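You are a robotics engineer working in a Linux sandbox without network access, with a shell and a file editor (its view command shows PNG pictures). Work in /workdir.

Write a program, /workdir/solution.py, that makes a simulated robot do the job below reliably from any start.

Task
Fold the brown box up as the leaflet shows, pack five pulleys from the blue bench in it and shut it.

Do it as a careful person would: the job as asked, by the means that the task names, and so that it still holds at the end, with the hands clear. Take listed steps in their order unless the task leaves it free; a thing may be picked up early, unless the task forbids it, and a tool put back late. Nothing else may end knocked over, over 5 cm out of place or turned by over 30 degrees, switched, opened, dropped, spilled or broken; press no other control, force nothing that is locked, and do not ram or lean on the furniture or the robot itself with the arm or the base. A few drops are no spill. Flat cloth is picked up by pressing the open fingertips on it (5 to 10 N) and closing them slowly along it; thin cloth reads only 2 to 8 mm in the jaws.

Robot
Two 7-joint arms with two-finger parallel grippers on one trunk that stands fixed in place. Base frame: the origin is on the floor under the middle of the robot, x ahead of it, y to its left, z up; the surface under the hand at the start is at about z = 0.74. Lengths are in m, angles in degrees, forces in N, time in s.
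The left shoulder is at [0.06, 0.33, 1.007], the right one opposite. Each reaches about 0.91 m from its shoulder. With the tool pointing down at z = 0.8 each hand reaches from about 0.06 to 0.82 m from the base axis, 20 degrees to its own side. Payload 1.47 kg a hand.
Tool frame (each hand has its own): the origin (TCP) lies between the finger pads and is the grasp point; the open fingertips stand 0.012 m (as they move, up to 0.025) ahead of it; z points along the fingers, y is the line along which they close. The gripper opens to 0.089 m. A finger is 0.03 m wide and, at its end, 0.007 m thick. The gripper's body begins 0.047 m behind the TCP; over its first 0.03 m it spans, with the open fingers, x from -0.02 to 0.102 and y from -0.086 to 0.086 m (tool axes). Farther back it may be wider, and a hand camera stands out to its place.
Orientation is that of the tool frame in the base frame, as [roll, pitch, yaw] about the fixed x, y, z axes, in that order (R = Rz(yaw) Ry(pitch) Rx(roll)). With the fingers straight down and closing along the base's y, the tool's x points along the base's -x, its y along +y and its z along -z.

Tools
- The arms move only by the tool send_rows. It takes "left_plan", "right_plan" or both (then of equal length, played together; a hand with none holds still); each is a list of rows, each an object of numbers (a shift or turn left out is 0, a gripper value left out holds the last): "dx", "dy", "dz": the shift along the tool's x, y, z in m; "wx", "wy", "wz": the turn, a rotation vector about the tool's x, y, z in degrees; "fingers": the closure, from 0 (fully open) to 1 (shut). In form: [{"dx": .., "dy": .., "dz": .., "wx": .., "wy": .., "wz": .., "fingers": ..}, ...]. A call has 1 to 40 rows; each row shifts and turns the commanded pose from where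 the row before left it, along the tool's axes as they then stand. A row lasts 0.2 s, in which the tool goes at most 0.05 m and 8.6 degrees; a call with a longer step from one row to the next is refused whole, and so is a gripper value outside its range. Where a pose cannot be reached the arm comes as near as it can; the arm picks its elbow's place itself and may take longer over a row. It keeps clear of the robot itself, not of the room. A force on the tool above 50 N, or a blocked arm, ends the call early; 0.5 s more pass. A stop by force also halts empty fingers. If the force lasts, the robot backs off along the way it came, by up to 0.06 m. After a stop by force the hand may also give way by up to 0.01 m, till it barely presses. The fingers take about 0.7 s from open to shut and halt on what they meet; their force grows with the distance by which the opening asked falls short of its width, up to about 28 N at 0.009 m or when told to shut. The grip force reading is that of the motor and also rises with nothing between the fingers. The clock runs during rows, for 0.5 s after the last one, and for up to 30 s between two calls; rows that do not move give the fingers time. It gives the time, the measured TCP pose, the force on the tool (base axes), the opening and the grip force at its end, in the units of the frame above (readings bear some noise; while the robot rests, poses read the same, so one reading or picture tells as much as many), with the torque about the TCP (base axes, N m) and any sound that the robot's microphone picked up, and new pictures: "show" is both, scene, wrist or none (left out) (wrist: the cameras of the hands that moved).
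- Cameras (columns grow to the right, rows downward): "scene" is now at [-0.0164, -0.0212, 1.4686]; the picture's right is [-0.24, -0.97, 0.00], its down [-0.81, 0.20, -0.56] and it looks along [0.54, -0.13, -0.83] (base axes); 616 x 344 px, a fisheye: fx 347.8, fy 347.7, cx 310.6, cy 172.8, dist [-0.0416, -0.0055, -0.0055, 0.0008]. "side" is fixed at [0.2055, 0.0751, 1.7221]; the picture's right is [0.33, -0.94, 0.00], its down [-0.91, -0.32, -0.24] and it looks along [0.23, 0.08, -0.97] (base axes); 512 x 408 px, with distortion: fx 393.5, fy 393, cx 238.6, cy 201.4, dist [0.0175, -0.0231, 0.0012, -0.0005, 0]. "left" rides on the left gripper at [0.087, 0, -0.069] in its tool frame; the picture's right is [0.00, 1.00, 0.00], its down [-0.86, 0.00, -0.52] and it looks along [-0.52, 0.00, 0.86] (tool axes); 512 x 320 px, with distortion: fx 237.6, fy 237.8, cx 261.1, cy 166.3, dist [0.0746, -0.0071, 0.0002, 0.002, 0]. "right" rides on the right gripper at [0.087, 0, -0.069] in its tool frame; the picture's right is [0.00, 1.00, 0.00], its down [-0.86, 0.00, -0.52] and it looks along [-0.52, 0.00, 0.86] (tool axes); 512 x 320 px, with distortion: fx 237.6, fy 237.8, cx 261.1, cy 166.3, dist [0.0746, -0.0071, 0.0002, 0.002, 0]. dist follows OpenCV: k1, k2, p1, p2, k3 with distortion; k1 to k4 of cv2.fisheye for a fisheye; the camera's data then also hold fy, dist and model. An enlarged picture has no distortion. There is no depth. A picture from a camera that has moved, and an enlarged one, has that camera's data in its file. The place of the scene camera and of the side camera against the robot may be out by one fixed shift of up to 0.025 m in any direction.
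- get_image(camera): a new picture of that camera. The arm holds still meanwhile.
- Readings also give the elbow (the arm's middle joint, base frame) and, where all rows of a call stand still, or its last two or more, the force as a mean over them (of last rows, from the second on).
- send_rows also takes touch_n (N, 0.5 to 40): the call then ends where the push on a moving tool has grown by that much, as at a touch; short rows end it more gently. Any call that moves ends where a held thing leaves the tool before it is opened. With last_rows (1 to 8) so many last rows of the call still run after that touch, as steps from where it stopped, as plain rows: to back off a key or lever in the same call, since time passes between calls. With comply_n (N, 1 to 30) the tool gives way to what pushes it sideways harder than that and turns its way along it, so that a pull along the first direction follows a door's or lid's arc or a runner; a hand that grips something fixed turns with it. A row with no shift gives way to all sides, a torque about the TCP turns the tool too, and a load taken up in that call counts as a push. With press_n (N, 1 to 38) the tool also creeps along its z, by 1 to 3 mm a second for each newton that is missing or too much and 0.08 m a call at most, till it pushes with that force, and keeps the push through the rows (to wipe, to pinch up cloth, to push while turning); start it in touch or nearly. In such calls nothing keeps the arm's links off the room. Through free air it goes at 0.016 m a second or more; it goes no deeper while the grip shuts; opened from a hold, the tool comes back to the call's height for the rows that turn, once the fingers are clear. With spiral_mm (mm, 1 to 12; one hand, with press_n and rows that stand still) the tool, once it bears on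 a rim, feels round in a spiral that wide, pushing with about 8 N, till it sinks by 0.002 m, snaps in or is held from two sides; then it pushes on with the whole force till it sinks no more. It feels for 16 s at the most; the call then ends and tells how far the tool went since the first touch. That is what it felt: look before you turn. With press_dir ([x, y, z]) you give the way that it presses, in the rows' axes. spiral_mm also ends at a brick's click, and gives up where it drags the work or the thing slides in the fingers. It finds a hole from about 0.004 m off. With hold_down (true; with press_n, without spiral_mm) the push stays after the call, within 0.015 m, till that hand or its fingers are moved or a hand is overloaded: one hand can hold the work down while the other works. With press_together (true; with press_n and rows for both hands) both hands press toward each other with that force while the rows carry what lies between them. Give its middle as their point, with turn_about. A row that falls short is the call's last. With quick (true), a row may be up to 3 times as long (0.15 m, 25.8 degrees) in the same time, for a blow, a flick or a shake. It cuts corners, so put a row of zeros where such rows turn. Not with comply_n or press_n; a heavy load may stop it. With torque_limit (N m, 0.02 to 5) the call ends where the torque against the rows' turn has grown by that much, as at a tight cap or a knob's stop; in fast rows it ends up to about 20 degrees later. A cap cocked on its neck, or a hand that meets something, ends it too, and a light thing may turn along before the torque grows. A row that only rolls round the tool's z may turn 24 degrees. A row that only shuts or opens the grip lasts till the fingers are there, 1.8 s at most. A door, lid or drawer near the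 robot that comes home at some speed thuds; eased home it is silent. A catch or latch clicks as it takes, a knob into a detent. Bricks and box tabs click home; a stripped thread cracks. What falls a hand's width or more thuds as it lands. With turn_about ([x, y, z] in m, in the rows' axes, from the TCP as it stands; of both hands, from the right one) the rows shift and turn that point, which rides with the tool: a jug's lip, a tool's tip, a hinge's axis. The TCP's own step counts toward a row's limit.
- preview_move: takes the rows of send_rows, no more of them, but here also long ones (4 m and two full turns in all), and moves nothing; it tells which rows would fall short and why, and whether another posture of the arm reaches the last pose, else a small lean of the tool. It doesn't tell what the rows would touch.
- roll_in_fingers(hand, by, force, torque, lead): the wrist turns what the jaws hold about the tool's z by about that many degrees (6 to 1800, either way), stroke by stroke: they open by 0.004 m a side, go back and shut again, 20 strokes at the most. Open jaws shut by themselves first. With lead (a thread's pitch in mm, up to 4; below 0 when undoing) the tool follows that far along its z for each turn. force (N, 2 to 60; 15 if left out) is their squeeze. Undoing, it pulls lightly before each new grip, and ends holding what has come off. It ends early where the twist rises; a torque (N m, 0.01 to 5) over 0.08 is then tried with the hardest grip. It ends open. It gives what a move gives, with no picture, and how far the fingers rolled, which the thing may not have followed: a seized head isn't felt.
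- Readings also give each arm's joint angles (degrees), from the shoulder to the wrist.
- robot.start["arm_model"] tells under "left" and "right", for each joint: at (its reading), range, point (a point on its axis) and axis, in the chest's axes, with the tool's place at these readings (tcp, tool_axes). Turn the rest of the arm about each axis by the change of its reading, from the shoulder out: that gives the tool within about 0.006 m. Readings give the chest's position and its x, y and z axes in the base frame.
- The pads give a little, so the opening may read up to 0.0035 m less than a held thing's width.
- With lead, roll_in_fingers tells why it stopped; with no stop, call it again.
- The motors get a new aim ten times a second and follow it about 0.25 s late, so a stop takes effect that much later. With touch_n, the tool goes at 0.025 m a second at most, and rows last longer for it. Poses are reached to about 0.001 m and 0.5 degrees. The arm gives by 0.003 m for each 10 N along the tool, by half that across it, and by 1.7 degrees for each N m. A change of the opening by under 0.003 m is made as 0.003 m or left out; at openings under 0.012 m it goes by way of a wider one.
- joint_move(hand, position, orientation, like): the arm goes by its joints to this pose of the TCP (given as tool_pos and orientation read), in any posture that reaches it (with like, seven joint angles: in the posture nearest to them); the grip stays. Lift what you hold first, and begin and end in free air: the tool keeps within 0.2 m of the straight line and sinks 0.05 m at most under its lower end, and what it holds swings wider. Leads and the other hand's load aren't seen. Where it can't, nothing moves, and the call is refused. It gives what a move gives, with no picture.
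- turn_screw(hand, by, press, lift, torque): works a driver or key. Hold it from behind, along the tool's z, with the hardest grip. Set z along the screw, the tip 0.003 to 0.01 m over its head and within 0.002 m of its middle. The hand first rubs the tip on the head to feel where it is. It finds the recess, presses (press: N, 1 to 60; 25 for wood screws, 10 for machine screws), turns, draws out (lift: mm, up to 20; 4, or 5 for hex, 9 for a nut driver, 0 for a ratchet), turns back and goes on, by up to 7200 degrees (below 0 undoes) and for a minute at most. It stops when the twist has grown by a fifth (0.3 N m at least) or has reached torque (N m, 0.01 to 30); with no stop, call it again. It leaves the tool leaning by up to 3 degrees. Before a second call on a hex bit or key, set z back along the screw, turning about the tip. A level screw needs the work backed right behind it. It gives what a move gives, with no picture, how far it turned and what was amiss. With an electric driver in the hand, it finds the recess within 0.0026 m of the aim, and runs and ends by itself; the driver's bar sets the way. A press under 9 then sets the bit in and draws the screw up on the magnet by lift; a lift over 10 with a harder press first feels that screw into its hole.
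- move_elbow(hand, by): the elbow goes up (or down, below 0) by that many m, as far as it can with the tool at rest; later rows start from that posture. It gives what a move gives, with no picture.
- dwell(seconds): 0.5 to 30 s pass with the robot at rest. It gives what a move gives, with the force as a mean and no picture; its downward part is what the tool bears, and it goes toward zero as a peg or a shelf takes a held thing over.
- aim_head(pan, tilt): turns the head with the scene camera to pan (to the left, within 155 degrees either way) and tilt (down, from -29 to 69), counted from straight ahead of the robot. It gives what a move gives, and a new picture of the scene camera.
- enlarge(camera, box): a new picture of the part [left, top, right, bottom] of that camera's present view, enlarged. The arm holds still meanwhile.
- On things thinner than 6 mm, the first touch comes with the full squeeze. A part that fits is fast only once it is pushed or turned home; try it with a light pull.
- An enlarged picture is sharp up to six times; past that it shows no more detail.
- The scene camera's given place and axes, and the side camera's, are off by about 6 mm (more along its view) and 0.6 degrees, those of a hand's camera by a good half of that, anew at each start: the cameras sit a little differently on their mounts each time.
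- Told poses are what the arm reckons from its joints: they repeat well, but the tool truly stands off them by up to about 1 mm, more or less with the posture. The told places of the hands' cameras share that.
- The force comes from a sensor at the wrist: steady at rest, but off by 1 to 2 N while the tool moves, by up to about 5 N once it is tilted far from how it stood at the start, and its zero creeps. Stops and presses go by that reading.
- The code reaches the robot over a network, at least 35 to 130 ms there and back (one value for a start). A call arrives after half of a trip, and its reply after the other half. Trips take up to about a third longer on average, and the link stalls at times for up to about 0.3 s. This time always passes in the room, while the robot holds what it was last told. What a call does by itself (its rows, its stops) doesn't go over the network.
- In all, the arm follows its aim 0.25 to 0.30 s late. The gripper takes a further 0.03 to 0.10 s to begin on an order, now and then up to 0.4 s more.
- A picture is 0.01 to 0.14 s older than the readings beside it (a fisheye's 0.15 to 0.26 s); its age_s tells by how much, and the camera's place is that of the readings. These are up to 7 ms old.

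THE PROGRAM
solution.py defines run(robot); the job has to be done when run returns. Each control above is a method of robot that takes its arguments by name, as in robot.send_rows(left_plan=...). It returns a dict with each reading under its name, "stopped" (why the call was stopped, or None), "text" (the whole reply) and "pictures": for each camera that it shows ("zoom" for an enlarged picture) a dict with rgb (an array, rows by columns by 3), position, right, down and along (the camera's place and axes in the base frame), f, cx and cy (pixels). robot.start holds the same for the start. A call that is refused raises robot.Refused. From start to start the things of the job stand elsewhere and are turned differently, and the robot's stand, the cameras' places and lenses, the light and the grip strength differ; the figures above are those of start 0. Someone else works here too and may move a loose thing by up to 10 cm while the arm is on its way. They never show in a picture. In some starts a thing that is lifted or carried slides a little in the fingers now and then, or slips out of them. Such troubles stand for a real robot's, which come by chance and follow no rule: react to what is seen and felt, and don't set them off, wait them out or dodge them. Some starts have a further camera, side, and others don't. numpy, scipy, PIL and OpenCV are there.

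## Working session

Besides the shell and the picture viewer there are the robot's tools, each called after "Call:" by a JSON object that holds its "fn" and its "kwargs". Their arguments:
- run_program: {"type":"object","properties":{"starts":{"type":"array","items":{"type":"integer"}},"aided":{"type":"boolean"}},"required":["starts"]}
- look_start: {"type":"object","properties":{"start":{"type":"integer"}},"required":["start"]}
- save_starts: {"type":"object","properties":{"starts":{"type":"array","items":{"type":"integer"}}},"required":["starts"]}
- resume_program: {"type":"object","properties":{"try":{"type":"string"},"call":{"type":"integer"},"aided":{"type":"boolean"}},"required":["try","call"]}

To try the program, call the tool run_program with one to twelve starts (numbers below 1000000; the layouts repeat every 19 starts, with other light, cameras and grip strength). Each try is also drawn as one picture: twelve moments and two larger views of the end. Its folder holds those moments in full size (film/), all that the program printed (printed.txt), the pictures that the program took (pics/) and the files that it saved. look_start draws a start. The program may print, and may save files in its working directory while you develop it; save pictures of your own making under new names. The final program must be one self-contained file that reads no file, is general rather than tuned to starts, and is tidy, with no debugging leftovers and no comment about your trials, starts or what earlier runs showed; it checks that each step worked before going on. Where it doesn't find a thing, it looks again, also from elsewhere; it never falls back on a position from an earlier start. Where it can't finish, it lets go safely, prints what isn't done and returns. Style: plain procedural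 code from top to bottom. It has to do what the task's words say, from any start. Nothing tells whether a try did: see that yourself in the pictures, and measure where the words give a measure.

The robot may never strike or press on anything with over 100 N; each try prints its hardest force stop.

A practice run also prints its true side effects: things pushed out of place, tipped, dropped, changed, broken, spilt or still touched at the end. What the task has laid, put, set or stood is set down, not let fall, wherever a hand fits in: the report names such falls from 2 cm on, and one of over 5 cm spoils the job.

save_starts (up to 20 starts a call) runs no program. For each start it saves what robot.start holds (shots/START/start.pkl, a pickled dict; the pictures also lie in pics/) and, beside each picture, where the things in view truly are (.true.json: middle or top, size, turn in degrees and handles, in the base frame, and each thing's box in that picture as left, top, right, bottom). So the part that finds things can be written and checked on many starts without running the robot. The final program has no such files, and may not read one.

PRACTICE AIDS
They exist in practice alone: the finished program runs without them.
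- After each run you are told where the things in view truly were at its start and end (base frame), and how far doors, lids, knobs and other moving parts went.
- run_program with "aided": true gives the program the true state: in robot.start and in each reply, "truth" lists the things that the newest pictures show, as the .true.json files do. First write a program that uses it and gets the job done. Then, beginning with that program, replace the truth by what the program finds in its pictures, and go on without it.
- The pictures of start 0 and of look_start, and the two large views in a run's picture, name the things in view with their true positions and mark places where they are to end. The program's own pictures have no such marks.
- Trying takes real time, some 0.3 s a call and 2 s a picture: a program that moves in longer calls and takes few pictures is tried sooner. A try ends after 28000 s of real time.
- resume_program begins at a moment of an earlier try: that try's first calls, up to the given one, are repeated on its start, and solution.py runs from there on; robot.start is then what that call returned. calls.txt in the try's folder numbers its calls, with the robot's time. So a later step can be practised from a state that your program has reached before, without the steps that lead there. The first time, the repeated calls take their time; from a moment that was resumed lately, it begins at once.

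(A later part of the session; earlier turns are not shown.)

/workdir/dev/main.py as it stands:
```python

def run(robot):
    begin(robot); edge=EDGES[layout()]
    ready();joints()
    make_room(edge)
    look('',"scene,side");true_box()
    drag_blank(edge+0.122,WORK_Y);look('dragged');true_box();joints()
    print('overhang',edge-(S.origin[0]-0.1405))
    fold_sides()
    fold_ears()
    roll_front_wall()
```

View /workdir/tmp/a.png

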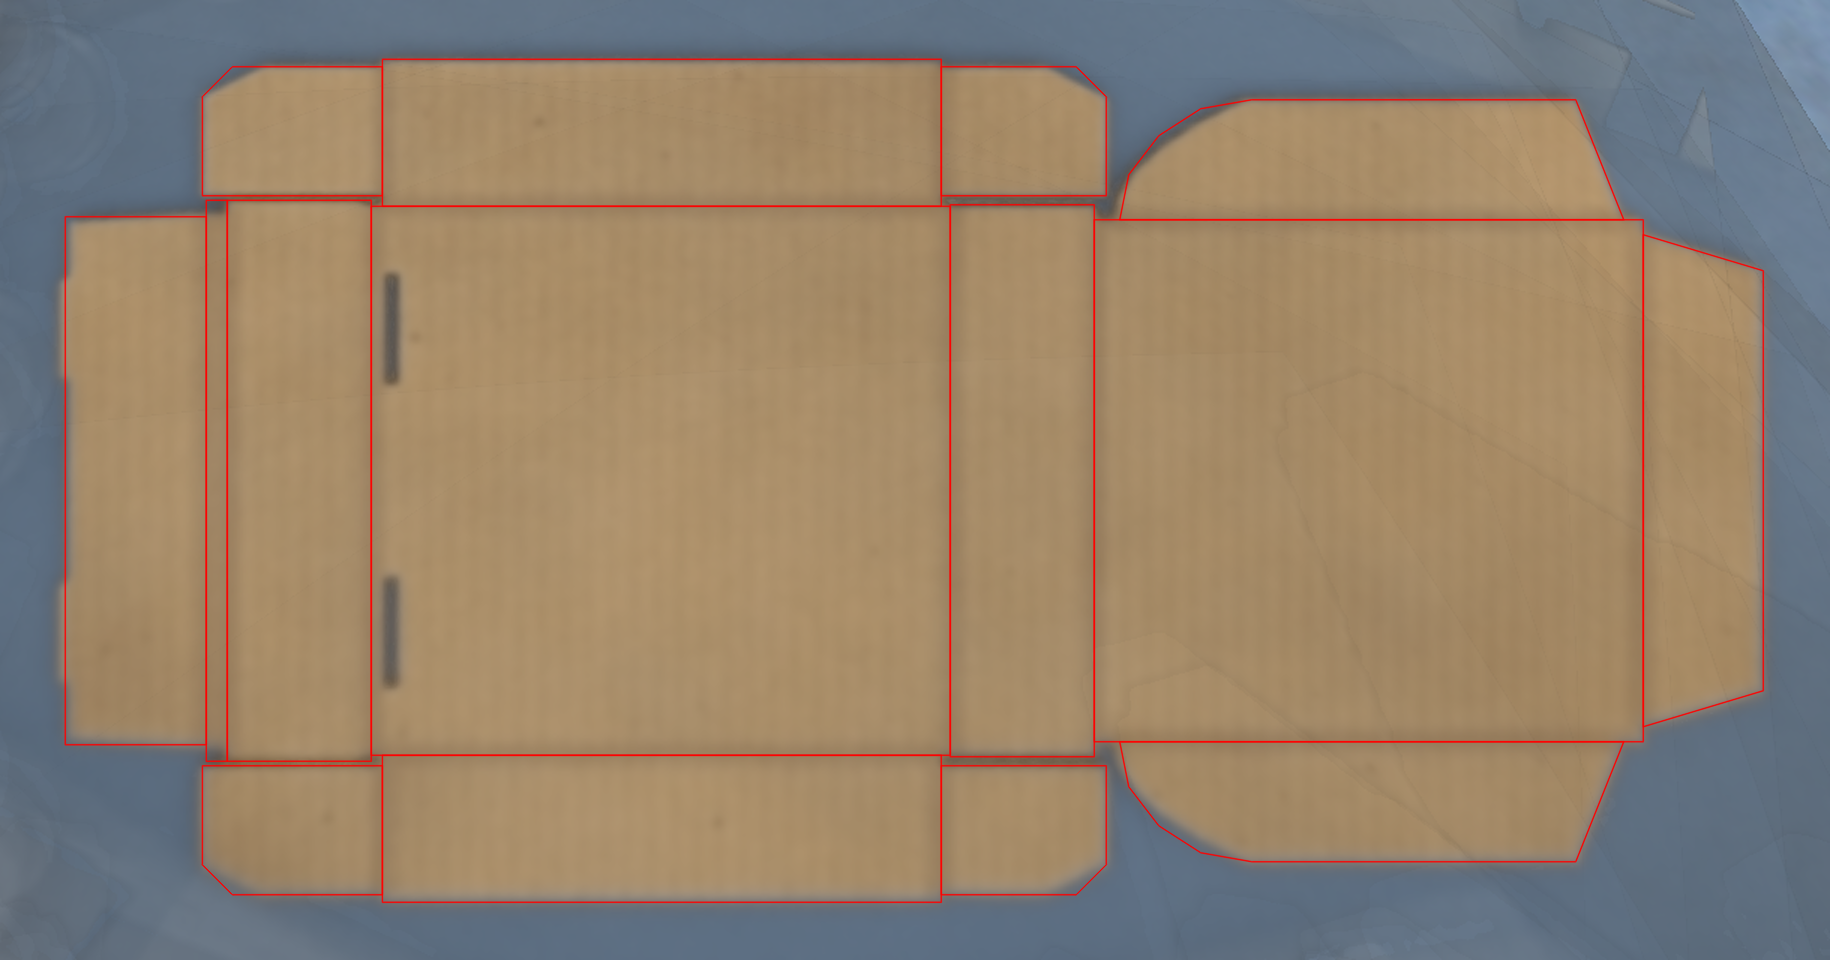

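```bash
cd /workdir; ls; cat b.sh; wc -l dev/*.py
```

```text
__pycache__
b.sh
dev
old
p.sh
pics
q.sh
runs
shots
solution.py
start0
tmp
cat dev/core.py dev/steps.py dev/dbg.py ${1:-dev/main.py} > solution.py; python -m py_compile solution.py
  225 dev/core.py
   44 dev/dbg.py
   25 dev/e1.py
   22 dev/e2.py
   14 dev/e3.py
   38 dev/kin.py
  128 dev/lib0.py
    7 dev/m2.py
   14 dev/m3.py
   11 dev/main.py
  447 dev/steps.py
  190 dev/vision.py
 1165 total
```

```bash
cd /workdir; cat dev/core.py
```

```text
import math
from types import SimpleNamespace

import cv2
import numpy as np
from scipy.optimize import least_squares
from scipy.spatial.transform import Rotation

# The blank in its own frame: u away from the robot, v toward the lid, z up from the bench.
BENCH_Z = 0.74
CARD = 0.003
SIDE_HINGE, SIDE_WIDTH = 0.0915, 0.049
FRONT_EAR_HINGE, FRONT_EAR_LENGTH = -0.0928, 0.060
BACK_EAR_HINGE, BACK_EAR_LENGTH = 0.0935, 0.055
WALL_HINGE, WALL_HEIGHT, WALL_TOP, INNER_WALL = 0.0965, 0.048, 0.007, 0.047
LID_LENGTH, FLAP_LENGTH = 0.183, 0.040
WING_HINGE, WING_WIDTH = 0.087, 0.040
LID_END = WALL_HINGE + WALL_HEIGHT + LID_LENGTH
PULLEY_RADIUS, PULLEY_HEIGHT = 0.025, 0.018
WORK_Y = 0.18

# The gripper in its tool frame.
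OPEN, SHUT = 0.0, 1.0
SHUT_TIP, OPEN_TIP = 0.0243, 0.0115
FINGER_HALF_WIDTH, FINGER_THICKNESS, HALF_GAP = 0.015, 0.0065, 0.0445
TIP = np.array([0, 0, SHUT_TIP])
GIVE = np.array([0.00085, 0.00085, 0.0003])

U, V, Z = np.eye(3)
HANDS = ("left", "right")
S = SimpleNamespace()


class Failed(Exception):
    """A step that could not be finished."""


def sin(degrees):
    return math.sin(math.radians(degrees))


def cos(degrees):
    return math.cos(math.radians(degrees))


def turn(axis, degrees):
    return Rotation.from_rotvec(np.asarray(axis, float) * math.radians(degrees)).as_matrix()


def angle_between(a, b):
    return math.degrees(Rotation.from_matrix(a.T @ b).magnitude())


# ---------------------------------------------------------------- readings and frames

def note(reply):
    S.now.update(reply)
    return reply


def pose(hand):
    return (np.array(S.now[hand + "_tool_pos"]),
            Rotation.from_euler("xyz", S.now[hand + "_orientation"], degrees=True).as_matrix())


def force(hand):
    """The force on the tool in the box's axes."""
    return S.axes.T @ np.array(S.now[hand + "_wrist_force"])


def resync(hand):
    """Takes the commanded pose from the readings, less what the arm gives under its load."""
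    position, axes = pose(hand)
    load = axes.T @ np.array(S.now[hand + "_wrist_force"])
    S.aim[hand] = (position - axes @ (np.array([0.00015, 0.00015, 0.0003]) * load), axes)


def set_box(x, y, yaw):
    S.origin, S.yaw, S.axes = np.array([x, y, BENCH_Z]), yaw, turn(Z, yaw)


def lid_frame(slope):
    """Takes the blank's frame along with the raised lid, so that the lid lies flat in it."""
    hinge = np.array([0, WALL_HINGE, CARD / 2])
    fixed = to_world(hinge)
    S.axes = S.axes @ turn(U, slope)
    S.origin = fixed - S.axes @ hinge


def to_world(point):
    return S.origin + S.axes @ np.asarray(point, float)


def grip_axes(yaw, lean_u=0, lean_v=0):
    """Fingers down, the camera turned from the robot's side by yaw, the wrist leaning toward +u and +v."""
    return turn(V, lean_u) @ turn(U, -lean_v) @ turn(Z, yaw) @ np.diag([-1.0, 1.0, -1.0])


def at(point, axes, fingers=None, part=TIP):
    """The waypoint that puts a part of the gripper at a point, both given in the box's frame."""
    return to_world(np.asarray(point, float) - axes @ part), S.axes @ axes, fingers


def where(hand, part=TIP):
    position, axes = pose(hand)
    return S.axes.T @ (position + axes @ part - S.origin)


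def lowest_part(axes):
    """The point of the shut fingertips that meets a level surface first."""
    down = axes.T @ -Z
    corner = np.array([FINGER_HALF_WIDTH - 0.002, FINGER_THICKNESS, 0])
    return TIP + corner * np.sign(np.round(down, 2))


def touching(point, normal, axes, depth=0.0):
    """The waypoint at which the shut fingertips press, by a depth, on a surface at a point."""
    corners = np.array([[x, sense * y, z] for x in (-0.013, 0.013) for sense in (-1, 1) for y, z in ((FINGER_THICKNESS, 0), (0.012, -0.007))])
    return at(point + (max(-corners @ (axes.T @ normal)) - depth) * normal, axes, SHUT)


# ---------------------------------------------------------------- moving

def rows_through(start, waypoints, counts):
    position, axes = start
    rows = []
    for (goal, goal_axes, fingers), count in zip(waypoints, counts):
        spin = Rotation.from_matrix(axes.T @ goal_axes).as_rotvec() / count
        for _ in range(count):
            values = [*(axes.T @ (goal - position) / count), *np.degrees(spin)]
            rows.append(dict(zip(("dx", "dy", "dz", "wx", "wy", "wz"), map(float, values))))
            if fingers is not None:
                rows[-1]["fingers"] = float(fingers)
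            axes = axes @ Rotation.from_rotvec(spin).as_matrix()
        position = goal
    return rows


def move_hands(plans, step=0.045, **options):
    """Moves one hand or both through equally many waypoints; tells whether a touch ended the move."""
    counts = None
    for hand, waypoints in plans.items():
        poses = [S.aim[hand]] + list(waypoints)
        needed = [max(1, math.ceil(max(np.linalg.norm(b[0] - a[0]) / step, angle_between(a[1], b[1]) / 8) - 1e-6))
                  for a, b in zip(poses, poses[1:])]
        counts = needed if counts is None else np.maximum(counts, needed)
    rows = {hand: rows_through(S.aim[hand], waypoints, counts) for hand, waypoints in plans.items()}
    for first in range(0, sum(counts), 40):
        reply = note(S.robot.send_rows(**{hand + "_plan": r[first:first + 40] for hand, r in rows.items()}, **options))
        short = [line for line in reply["text"].split("\n") if "out of reach" in line]
        if short or reply["stopped"]:
            for hand in plans:
                resync(hand)
            if short or "touch_n" not in options:
                raise Failed(short[0] if short else reply["stopped"])
            return True
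    for hand, waypoints in plans.items():
        S.aim[hand] = waypoints[-1][:2]
    return False


def move(hand, waypoints, **options):
    return move_hands({hand: waypoints}, **options)


def moved(hand, offset, fingers=None):
    """The waypoint at an offset, in the box's axes, from where the hand is told to be."""
    position, axes = S.aim[hand]
    return position + S.axes @ np.asarray(offset, float), axes, fingers


def approach(hand, waypoint, height=0.07, **options):
    """Comes down on a waypoint from above, taking the commanded pose afresh from the readings on the way."""
    move(hand, [(waypoint[0] + height * S.axes[:, 2], *waypoint[1:])])
    S.aim[hand] = pose(hand)
    return move(hand, [waypoint], **options)


def press(hand, newtons, rows=6, **options):
    down = S.aim[hand][1].T @ -Z
    note(S.robot.send_rows(**{hand + "_plan": [{}] * rows}, press_n=newtons, press_dir=down.tolist(), **options))
    resync(hand)


def forward_kinematics(hand, angles):
    arm = S.arms[hand]
    rotation, shift = np.eye(3), np.zeros(3)
    for angle, zero, point, axis in zip(angles, arm["at"], np.array(arm["point"]), arm["axis"]):
        joint = turn(axis, angle - zero)
        shift = shift + rotation @ (point - joint @ point)
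        rotation = rotation @ joint
    return S.chest + shift + rotation @ arm["tcp"], rotation @ np.array(arm["tool_axes"]).T


def posture(hand, position, axes):
    """Joint angles for a pose, with the elbow straight up and the wrist least twisted."""
    def error(free):
        reached, reached_axes = forward_kinematics(hand, np.insert(free, 2, 0))
        return np.r_[reached - position, 0.3 * Rotation.from_matrix(reached_axes @ axes.T).as_rotvec()]

    reach = position - S.chest - S.arms[hand]["point"][0]
    swing = math.degrees(math.atan2(reach[1], reach[0])) * (1 if hand == "right" else -1)
    limits = np.delete(S.arms[hand]["range"], 2, axis=0).T
    fits = [least_squares(error, [swing, 0, 110, 0, 70, roll], bounds=limits, max_nfev=30) for roll in (-110, 0, 110)]
    best = min(fits, key=lambda fit: 1e6 * fit.cost + abs(fit.x[3]) / 100)
    return np.insert(best.x, 2, 0)


def travel(hand, waypoint):
    """Goes by the joints to a pose in free air, which also brings the elbow back to its place."""
    position, axes, _ = waypoint
    reply = note(S.robot.joint_move(hand=hand, position=position.tolist(),
                                    orientation=Rotation.from_matrix(axes).as_euler("xyz", degrees=True).tolist(),
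                                    like=posture(hand, position, axes).tolist()))
    S.aim[hand] = pose(hand)
    if reply["stopped"]:
        raise Failed(reply["stopped"])


def begin(robot):
    S.robot, S.now = robot, dict(robot.start)
    S.arms, S.chest = robot.start["arm_model"], np.array(robot.start["chest position"])
    S.aim = {hand: pose(hand) for hand in HANDS}
    S.mounts = {camera: np.zeros(6) for camera in (*HANDS, "scene")}
    set_box(0, 0, 0)
```

```bash
cd /workdir; cat dev/steps.py
```

```text
# ---------------------------------------------------------------- making room

def ready():
    """Lifts both hands clear and turns them to their working postures."""
    move_hands({hand: [(np.array([min(S.aim[hand][0][0], 0.42), S.aim[hand][0][1], 1.08]), S.aim[hand][1], OPEN)] for hand in HANDS})
    travel("right", (np.array([0.35, -0.38, 1.05]), grip_axes(180), None))
    travel("left", (np.array([0.30, 0.58, 1.05]), grip_axes(270), None))


def pulley_grip(pulley, others):
    """The way to hold a pulley that keeps the fingers farthest from the others."""
    def room(yaw):
        closing = grip_axes(yaw)[:2, 1]
        return min([np.linalg.norm(pulley + side * 0.04 * closing - other) for other in others for side in (-1, 1)] + [0.06])
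    return grip_axes(max((180, 200, 160, 220, 140, 240, 260), key=room))


def above(xy, height, axes, fingers=None):
    return np.array([xy[0], xy[1], BENCH_Z + height]), axes, fingers


def make_room(edge):
    pulleys = true_pulleys()
    for index in np.argsort([-p[1] for p in pulleys]):
        pulley = pulleys[index]
        if pulley[1] < WORK_Y - 0.25:
            continue
        others = [p for p in pulleys if p is not pulley]
        spots = [np.array([x, y]) for x in np.arange(edge + 0.05, edge + 0.32, 0.01) for y in np.arange(-0.22, WORK_Y - 0.26, 0.01)]
        spot = max(spots, key=lambda s: min(0.085, *(np.linalg.norm(s - o) for o in others)) - 0.01 * np.linalg.norm(s - pulley))
        axes = pulley_grip(pulley, others)
        move("right", [above(pulley, 0.08, axes, 0.2), above(pulley, 0.025, axes)])
        move("right", [above(pulley, 0.025, axes, SHUT)])
        print("gap", S.now["right_finger_gap"], S.now["right_grip_force"])
        end = pulley_grip(spot, others)
        move("right", [above(pulley, 0.05, axes), above(spot, 0.05, end)])
        print("weight", force("right"))
        move("right", [above(spot, 0.026, end)], step=0.01)
        move("right", [above(spot, 0.026, end, 0.25)])
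        print("gap", S.now["right_finger_gap"])
        move("right", [above(spot, 0.08, end)])
        pulleys[index] = spot


def pin(hand, point, axes, newtons, height=CARD):
    """Presses the card down on the bench with the shut fingertips, and keeps pressing."""
    part = lowest_part(axes)
    approach(hand, at([*point, height + 0.003], axes, SHUT, part))
    press(hand, newtons)
    move(hand, [moved(hand, force(hand) * [0.0007, 0.0007, 0])])
    press(hand, newtons, rows=2, hold_down=True)


def drag_blank(x, y):
    """Slides the blank under both hands' fingertips to a place, square to the robot."""
    points = {"left": np.array([0, 0.2, CARD]), "right": np.array([0, -0.135, CARD])}
    axes = {"left": grip_axes(270), "right": grip_axes(180, -15, -15)}
    start = np.array([*S.origin[:2], S.yaw])

    def plans(stages):
        result = {hand: [] for hand in HANDS}
        for share, height in stages:
            set_box(*(start + share * (np.array([x, y, 0]) - start)))
            for hand in HANDS:
                result[hand].append((to_world(points[hand] + height * Z) - axes[hand] @ lowest_part(axes[hand]), axes[hand], SHUT))
        return result

    move_hands(plans([(0, 0.1), (0, 0.02)]))
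    S.aim = {hand: pose(hand) for hand in HANDS}
    move_hands(plans([(0, 0.003)]))
    move_hands(plans([(0, -0.004)]), step=0.002)
    sb("drag0")
    move_hands(plans([(share, -0.004) for share in np.linspace(0.125, 1, 8)]), step=0.012)
    sb("drag1")
    move_hands(plans([(1, 0.1)]))


# ---------------------------------------------------------------- folding

def pad_pose(hinge, inward, length, angle, lean, axes, overlap, depth):
    """The waypoint at which the open gripper's outer pad bears on a panel that stands at an angle about its hinge."""
    axes = turn(np.cross(inward, Z), lean) @ axes
    outward = -inward * cos(angle) + Z * sin(angle)
    normal = inward * sin(angle) + Z * cos(angle)
    edge = hinge + length * outward + CARD / 2 * (Z - normal)
    slope = min(lean, 90 - angle)
    point = edge + overlap * (inward * sin(slope) - Z * cos(slope)) + depth * (inward * cos(slope) + Z * sin(slope))
    part = np.array([lowest_part(axes)[0], -HALF_GAP * np.sign((axes.T @ inward)[1]), OPEN_TIP])
    S.part = part
    return at(point, axes, OPEN, part)


def lift_hand(hand, height=0.08):
    move(hand, [moved(hand, height * Z)])
    S.aim[hand] = pose(hand)


def hold(seconds):
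    note(S.robot.dwell(seconds=seconds))


def score_far_panel(hinge, width, v_left, v_right):
    """Starts a far panel's crease: one hand holds it down, the other tilts the card up by its overhanging near edge."""
    pin("left", (hinge + width / 2 + 0.004, v_left), grip_axes(270, 0, 15), 35)

    def pad(angle, depth):
        return pad_pose(np.array([hinge, v_right, 0]), U, 2 * hinge + width, angle, 20, grip_axes(270, 0, -15), 0.011, depth)

    start = pad(0, -0.008)
    approach("right", start, 0.08)
    move("right", [pad(0, 0.0035)], step=0.006)
    sb('edge',right=S.part)
    move("right", [pad(a, 0.0035) for a in (2, 5, 10, 16, 22, 28, 34, 40, 46, 52)], step=0.025)
    hold(2)
    sb('top',right=S.part)
    move("right", [pad(a, 0.0) for a in range(45, 0, -5)] + [start], step=0.025)
    move("left", [moved("left", 0.06 * Z)], step=0.02)


def fold_panel(hand, hinge, inward, width, axes, start, peak):
    """Folds a panel right over with the open gripper's pad and holds it there, so that it stands when it springs back."""
    def pad(angle, depth):
        return pad_pose(hinge, inward, width, angle, np.interp(angle, [60, 100], [20, 0]), axes, 0.011, depth)

    first = pad(start, 0)
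    first = (first[0] - 0.011 * S.axes @ inward, *first[1:])
    approach(hand, first)
    move(hand, [pad(start, 0.003)], step=0.006)
    sb('edge',**{hand:S.part})
    move(hand, [pad(a, np.interp(a, [20, 90, 140], [0.003, 0.003, 0])) for a in np.linspace(start, peak, 16)[1:]], step=0.012)
    hold(6)
    sb('peak',**{hand:S.part});look('peak')
    move(hand, [pad(a, -0.002) for a in np.linspace(peak - 10, 80, 5)], step=0.02)
    lift_hand(hand, 0.05)


def fold_sides():
    score_far_panel(SIDE_HINGE, SIDE_WIDTH, 0.07, -0.06)
    look('scored');true_box()
    pin("left", (0, 0.07), grip_axes(270, 0, 20), 35)
    fold_panel("right", np.array([-SIDE_HINGE, -0.05, 0]), U, SIDE_WIDTH, grip_axes(270, 0, -20), 0, 161)
    lift_hand("left")
    look('near');true_box()
    pin("right", (0, -0.07), grip_axes(270, 0, -20), 35)
    fold_panel("left", np.array([SIDE_HINGE, 0.06, 0]), -U, SIDE_WIDTH, grip_axes(270, 0, 15), 18, 161)
    look('far');true_box()


def fold_ear(hand, side, hinge_v, axes, peak):
    """Swings an ear far round with the shut fingers and holds it there."""
    along, inward = np.sign(hinge_v) * V, -side * U
    hinge = np.array([side * SIDE_HINGE, hinge_v, 0.007])

    def finger(angle, slack=0.0):
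        normal = inward * cos(angle) - along * sin(angle)
        behind = 0.0105 * abs(cos(angle)) + 0.0165 * abs(sin(angle)) + slack
        point = hinge + 0.035 * (along * cos(angle) + inward * sin(angle)) - behind * normal
        return at(point + (axes @ (TIP - lowest_part(axes)))[2] * Z, axes, SHUT)

    approach(hand, finger(0, 0.036))
    move(hand, [finger(a) for a in np.linspace(0, peak, 12)], step=0.018)
    hold(3)
    sb('ear');look('ear')
    last = finger(80, 0.006)
    move(hand, [finger(115, 0.002), last, (last[0] + 0.07 * Z, *last[1:])])


def stand_side(hand, side, v, axes):
    """Pushes a side upright again from outside."""
    def finger(u):
        return at([side * u, v, 0.036], axes, SHUT)

    approach(hand, finger(SIDE_HINGE + 0.04), 0.05)
    move(hand, [finger(SIDE_HINGE + 0.007)], step=0.012)
    sb('stand');look('stand')
    move(hand, [finger(SIDE_HINGE + 0.02), moved(hand, [side * 0.013, 0, 0.05])])


def fold_ears():
    for side in (1, -1):
        fold_ear("left", side, BACK_EAR_HINGE, grip_axes(270, 10 * (side < 0), 15), 158)
    lift_hand("right")
    look('back ears');true_box()
    pin("left", (0, 0.135), grip_axes(270, 0, 20), 20)
    for side in (1, -1):
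        fold_ear("right", side, FRONT_EAR_HINGE, grip_axes(270, 0, -15), 145)
        stand_side("right", side, -0.05, grip_axes(270, 0, -15))
    lift_hand("left")
    look('front ears');true_box()


def tilt(hand, grip, axes, hinge_v, angle):
    """Pinches a standing panel and tilts the card by it about a crease whose far panel the other hand holds down."""
    hinge = np.array([0, hinge_v, CARD / 2])
    sense = np.sign(grip[1] - hinge_v)

    def held(a):
        rotation = turn(U, sense * a)
        return at(hinge + rotation @ (grip - hinge), rotation @ axes, SHUT)

    approach(hand, at(grip, axes, 0.35))
    move(hand, [held(0)])
    print('pinch',S.now[hand+'_finger_gap']);sb('pinch')
    move(hand, [held(a) for a in np.linspace(0, angle, 9)[1:]], step=0.025)
    hold(4)
    sb('tilt');look('tilt')
    move(hand, [held(a) for a in np.linspace(angle, angle / 2, 4)[1:]], step=0.03)
    other = HANDS[hand == "left"]
    move(other, [moved(other, [0, -sense * 0.01, 0.02]), moved(other, [0, -sense * 0.02, 0.08])], step=0.02)
    move(hand, [held(a) for a in np.linspace(angle / 2, 0, 4)[1:]], step=0.03)
    move(hand, [at(grip, axes, 0.35)])
    lift_hand(hand, 0.06)


def closure(gap):
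    return 1 - gap / (2 * HALF_GAP)


def on_panel(hinge, angle, lever, axes, depth, flat=-V):
    """The waypoint for pushing onward a panel that stands at an angle from the way it points when flat."""
    return touching(hinge + lever * (Z * sin(angle) + flat * cos(angle)), flat * sin(angle) - Z * cos(angle), axes, depth - CARD / 2)


def score_front_wall():
    pin("right", (0, -0.138), grip_axes(180, 0, -25), 35)
    tilt("left", np.array([SIDE_HINGE, 0.06, 0.025]), grip_axes(270, 0, 20), -WALL_HINGE, 42)
    look('scored');true_box()


def roll_front_wall():
    outside, inside = grip_axes(180, 0, -40), grip_axes(180, 0, 40)
    pin("left", (0.025, 0.05), grip_axes(180, 0, 25), 30)
    foot = np.array([0.025, -WALL_HINGE, CARD / 2])
    top = foot + WALL_HEIGHT * Z
    approach("right", at(foot + [0, -0.125, 0.010], outside, SHUT))
    move("right", [at(foot + [0, -0.100, 0.010], outside)] + [on_panel(foot, a, 0.088, outside, 0.002) for a in np.linspace(18, 88, 9)], step=0.012)
    sb('up');look('up')
    move("right", [on_panel(top, a, np.interp(a, [100, 150, 180], [0.041, 0.039, 0.030]), outside, np.interp(a, [100, 180], [0.002, 0])) for a in range(100, 181, 10)], step=0.004)
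    sb('level');look('level')
    knee = top + WALL_TOP * V - 0.05 * U
    move("left", [moved("left", [0, 0, 0.08])])
    approach("left", on_panel(knee, 180, 0.035, inside, -0.01), 0.03)
    sb('over');look('over')
    move("left", [on_panel(knee, a, 0.035, inside, 0.003) for a in (180, 190, 200)], step=0.004)
    sb('taken');look('taken','side,left')
    back = np.array([knee[0], -WALL_HINGE - CARD / 2, 0.025])
    move("right", [moved("right", [0, -0.01, 0.01]), touching(back + 0.035 * Z + 0.05 * U, -V, outside, -0.025), touching(back, -V, outside, -0.02)], step=0.02)
    move("right", [touching(back, -V, outside, 0.001)], step=0.005)
    sb('backed');look('backed')
    for a in range(215, 276, 15):
        move("left", [on_panel(knee, b, 0.035, inside, 0.003) for b in (a-7,a)], step=0.004)
        sb(a);look(a,'side,left')
    for depth in (0.008,0.013,0.018):
        move("left", [on_panel(knee, 270, 0.035, inside, depth)], step=0.003)
        sb(depth);look(depth,'side,left')
    move("left", [on_panel(knee, 270, 0.035, inside, -0.02)], step=0.005)
    sb('off');look('off','side,left')
    move("right", [moved("right", [0, -0.03, 0]), moved("right", [0, -0.03, 0.08])], step=0.01)
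    lift_hand("left");look('free','side,scene')


def seat_tabs():
    pin("right", (0, -0.0915), grip_axes(180), 33, 0.053)
    sb('seat');look('seat')
    lift_hand("right", 0.05)


def swing(hand, pivot, axis, angle):
    """Carries the hand round an axis through a pivot, both given in the box's frame."""
    (position, axes), pivot = S.aim[hand], to_world(pivot)
    turns = [turn(S.axes @ axis, a) for a in np.linspace(0, angle, math.ceil(abs(angle) / 6) + 1)[1:]]
    move(hand, [(pivot + rotation @ (position - pivot), rotation @ axes, None) for rotation in turns], step=0.03)


def pinch(hand, point, axes, gap=0.08):
    """Slides the fingers over a panel's edge and shuts them on it."""
    move(hand, [at(point - 0.065 * axes[:, 2], axes, closure(gap))])
    S.aim[hand] = pose(hand)
    if move(hand, [at(point, axes)], touch_n=6): raise Failed('touch')
    move(hand, [at(point, axes, SHUT)])
    print('pinch', S.now[hand + '_finger_gap']); sb('pinch')
    if S.now[hand + '_finger_gap']<0.001: raise Failed('nothing')


def let_go(hand, gap=0.04):
    position, axes = S.aim[hand]
    move(hand, [(position, axes, closure(gap))])
    move(hand, [(position - 0.07 * axes[:, 2], axes, None)])


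BACK_HINGE = np.array([0, WALL_HINGE, CARD / 2])
LID_END = WALL_HINGE + WALL_HEIGHT + LID_LENGTH


def slide_box(x, y):
    """Slides the box over the bench under the right hand's fingertips."""
    axes = grip_axes(270, 0, -15)
    move("left", [at([0, 0.2, 0.1], grip_axes(180, 0, 35))])
    pin("right", (0, 0.015), axes, 10)
    move("right", [(S.aim["right"][0] + [x - S.origin[0], y - S.origin[1], 0], S.aim["right"][1], None)], step=0.012)
    sb('slid')
    lift_hand("right", 0.09)
    look('slid','side,scene');true_box()


def score_back_wall():
    pin("left", (0, 0.136), grip_axes(180, 0, 35), 35)
    pinch("right", np.array([-SIDE_HINGE, -0.03, 0.028]), grip_axes(270, 0, -38), 0.04)
    swing("right", BACK_HINGE, -U, 58)
    hold(5)
    sb('tilt');look('tilt')
    swing("right", BACK_HINGE, U, 20)
    move("left", [moved("left", [0, 0.01, 0.03]), moved("left", [0, 0.06, 0.20])], step=0.02)
    swing("right", BACK_HINGE, U, 38)
    let_go("right")
    look('scored','side,scene');true_box()


def raise_lid():
    box = (*S.origin[:2], S.yaw)
    along = grip_axes(180, 0, 90)
    pin("right", (0, -0.02), grip_axes(180, 0, -20), 30)
    lid_frame(22)
    move("left", [at([0, 0.42, 0.10], grip_axes(180, 0, 75))])
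    pinch("left", np.array([0, LID_END + 0.014, CARD / 2]), along)
    look('held','side,left')
    swing("left", BACK_HINGE, U, 70)
    hold(5)
    sb('up');look('up')
    swing("left", BACK_HINGE, U, -62)
    let_go("left", 0.06)
    look('free','side,left')
    set_box(*box)
    lid_frame(30)
    for side in (-1, 1):
        hinge = np.array([side * WING_HINGE, 0.285, CARD / 2])
        pinch("left", hinge + side * 0.027 * U, along)
        swing("left", hinge, -side * V, 95)
        hold(2)
        sb('twist');look('twist','side,left')
        swing("left", hinge, side * V, 40)
        let_go("left", 0.02)
        look('free','side,left')
    hinge = np.array([0, LID_END, CARD / 2])
    pinch("left", hinge + 0.014 * V, along)
    swing("left", hinge, U, 75)
    sb('twist');look('twist','side,left')
    swing("left", BACK_HINGE, U, -28)
    sb('laid');look('laid')
    let_go("left", 0.03)
    set_box(*box)
    lift_hand("right")
    look('free','side,scene');true_box()


def press_over(hand, hinge, flat, axes, peak):
    """Pushes a panel that already stands right over with the shut fingertips and holds it there."""
    first = on_panel(hinge, 45, 0.03, axes, 0, flat)
    approach(hand, (first[0] + 0.018 * S.axes @ flat, *first[1:]))
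    move(hand, [on_panel(hinge, a, 0.03, axes, 0.002, flat) for a in np.linspace(45, peak, 12)], step=0.01)
    hold(6)
    sb('peak');look('peak','side,left')
    last = on_panel(hinge, 80, 0.03, axes, -0.003, flat)
    move(hand, [on_panel(hinge, a, 0.03, axes, -0.001, flat) for a in (135, 110) if a < peak] + [last, (last[0] + 0.06 * Z, *last[1:])])
    look('set','side,left')


def crease_lid():
    pin("right", (0, 0.185), grip_axes(270, 0, -30), 35)
    look('pinned');true_box()
    for side in (1, -1):
        press_over("left", np.array([side * WING_HINGE, 0.275, CARD / 2]), side * U, grip_axes(180, 0, 25), 160)
    press_over("left", np.array([0, LID_END, CARD / 2]), V, grip_axes(180, 0, 25), 160)
    move("left", [moved("left", [0, 0.06, 0.08])])
    lift_hand("right", 0.1)
    look('free','side,scene');true_box()


PLACES = [(0, 0), (0.05, 0.042), (-0.05, 0.042), (0.05, -0.042), (-0.05, -0.042)]


def pack():
    move("right", [(np.array([0.40, -0.15, 0.92]), grip_axes(180), OPEN)])
    move("left", [at([0, 0.40, 0.15], grip_axes(180, 0, 40))])
    pulleys = true_pulleys()
    true_box()
    print(pulleys)
    for place in PLACES:
        pulley = pulleys.pop(int(np.argmax([p[1] for p in pulleys])))
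        axes = pulley_grip(pulley, pulleys)
        move("right", [above(pulley, 0.10, axes, 0.2)])
        print(approach("right", above(pulley, 0.026, axes), 0.025, touch_n=6))
        move("right", [above(pulley, 0.025, axes, SHUT)])
        print("gap", S.now["right_finger_gap"], S.now["right_grip_force"])
        spot, end = to_world([*place, 0]), S.axes @ grip_axes(180)
        move("right", [above(pulley, 0.09, axes), above(spot, 0.09, end), above(spot, 0.036, end)])
        print(move("right", [above(spot, 0.024, end)], touch_n=3), pose("right")[0])
        move("right", [moved("right", [0, 0, 0], closure(0.06))])
        lift_hand("right", 0.08)
    look('packed', 'side,scene');true_box()


LID_HINGE = BACK_HINGE + WALL_HEIGHT * Z


def on_flap(lid, flap, lever, axes, depth):
    hinge = LID_HINGE + LID_LENGTH * (Z * cos(lid) - V * sin(lid))
    return on_panel(hinge, 90 + lid + flap, lever, axes, depth, V)


def lift_lid():
    outside, behind = grip_axes(180, 0, -35), grip_axes(180, 0, 45)
    move("right", [at([0, -0.16, 0.14], outside, SHUT)])
    approach("left", at(BACK_HINGE + [0, 0.255, 0.009], behind, SHUT))
    move("left", [at(BACK_HINGE + [0, 0.222, 0.009], behind)] + [on_panel(BACK_HINGE, a, 0.217, behind, 0, V) for a in np.linspace(8, 90, 14)], step=0.02)
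    move("left", [on_panel(LID_HINGE, a, 0.158, behind, 0, V) for a in np.linspace(96, 152, 10)], step=0.015)
    sb('over');look('over','side,scene')


def shut_lid():
    outside, behind = grip_axes(180, 0, -35), grip_axes(180, 0, 45)
    approach("right", on_flap(62, 64, 0.02, outside, 0), 0.04)
    sb('flap');look('flap','side,scene')
    back = np.array([0, WALL_HINGE + CARD / 2, 0.035])
    move("left", [moved("left", [0, 0.02, 0.03]), touching(back + 0.07 * Z, V, behind, -0.03), touching(back, V, behind, -0.025)])
    sb('left off');look('left off','side,scene')
    move("left", [touching(back, V, behind, 0.001)], step=0.006)
    sb('backed');look('backed','side,scene')
    for lid, flap, depth in ((63, 80, 0.002), (66, 100, 0.005), (72, 102, 0.005), (77, 102, 0.005), (80, 100, 0.005), (82, 98, 0.004)):
        move("right", [on_flap(lid, flap, 0.02, outside, depth)], step=0.004)
        sb((lid,flap));look((lid,flap),'side,scene')
    hold(5)
    move("right", [moved("right", [0, -0.015, 0])], step=0.004)
    sb('off');look('off','side,scene')
    move("right", [moved("right", [0, 0, 0.05]), at([0, -0.072, 0.11], outside)])
    look('above','side,scene')
    move("right", [at([0, -0.072, 0.047], outside)], touch_n=6)
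    sb('home');look('home','side,scene')
    hold(6)
    move("right", [moved("right", [0, 0, 0.02])], step=0.004)
    look('off','side,scene')
    move("left", [moved("left", [0, 0.02, 0])], step=0.004)
    move_hands({"left": [moved("left", [0, 0.05, 0.1])], "right": [moved("right", [0, -0.1, 0.1])]})
    look('free','side,scene')
    hold(20)
    look('end','side,scene')
```

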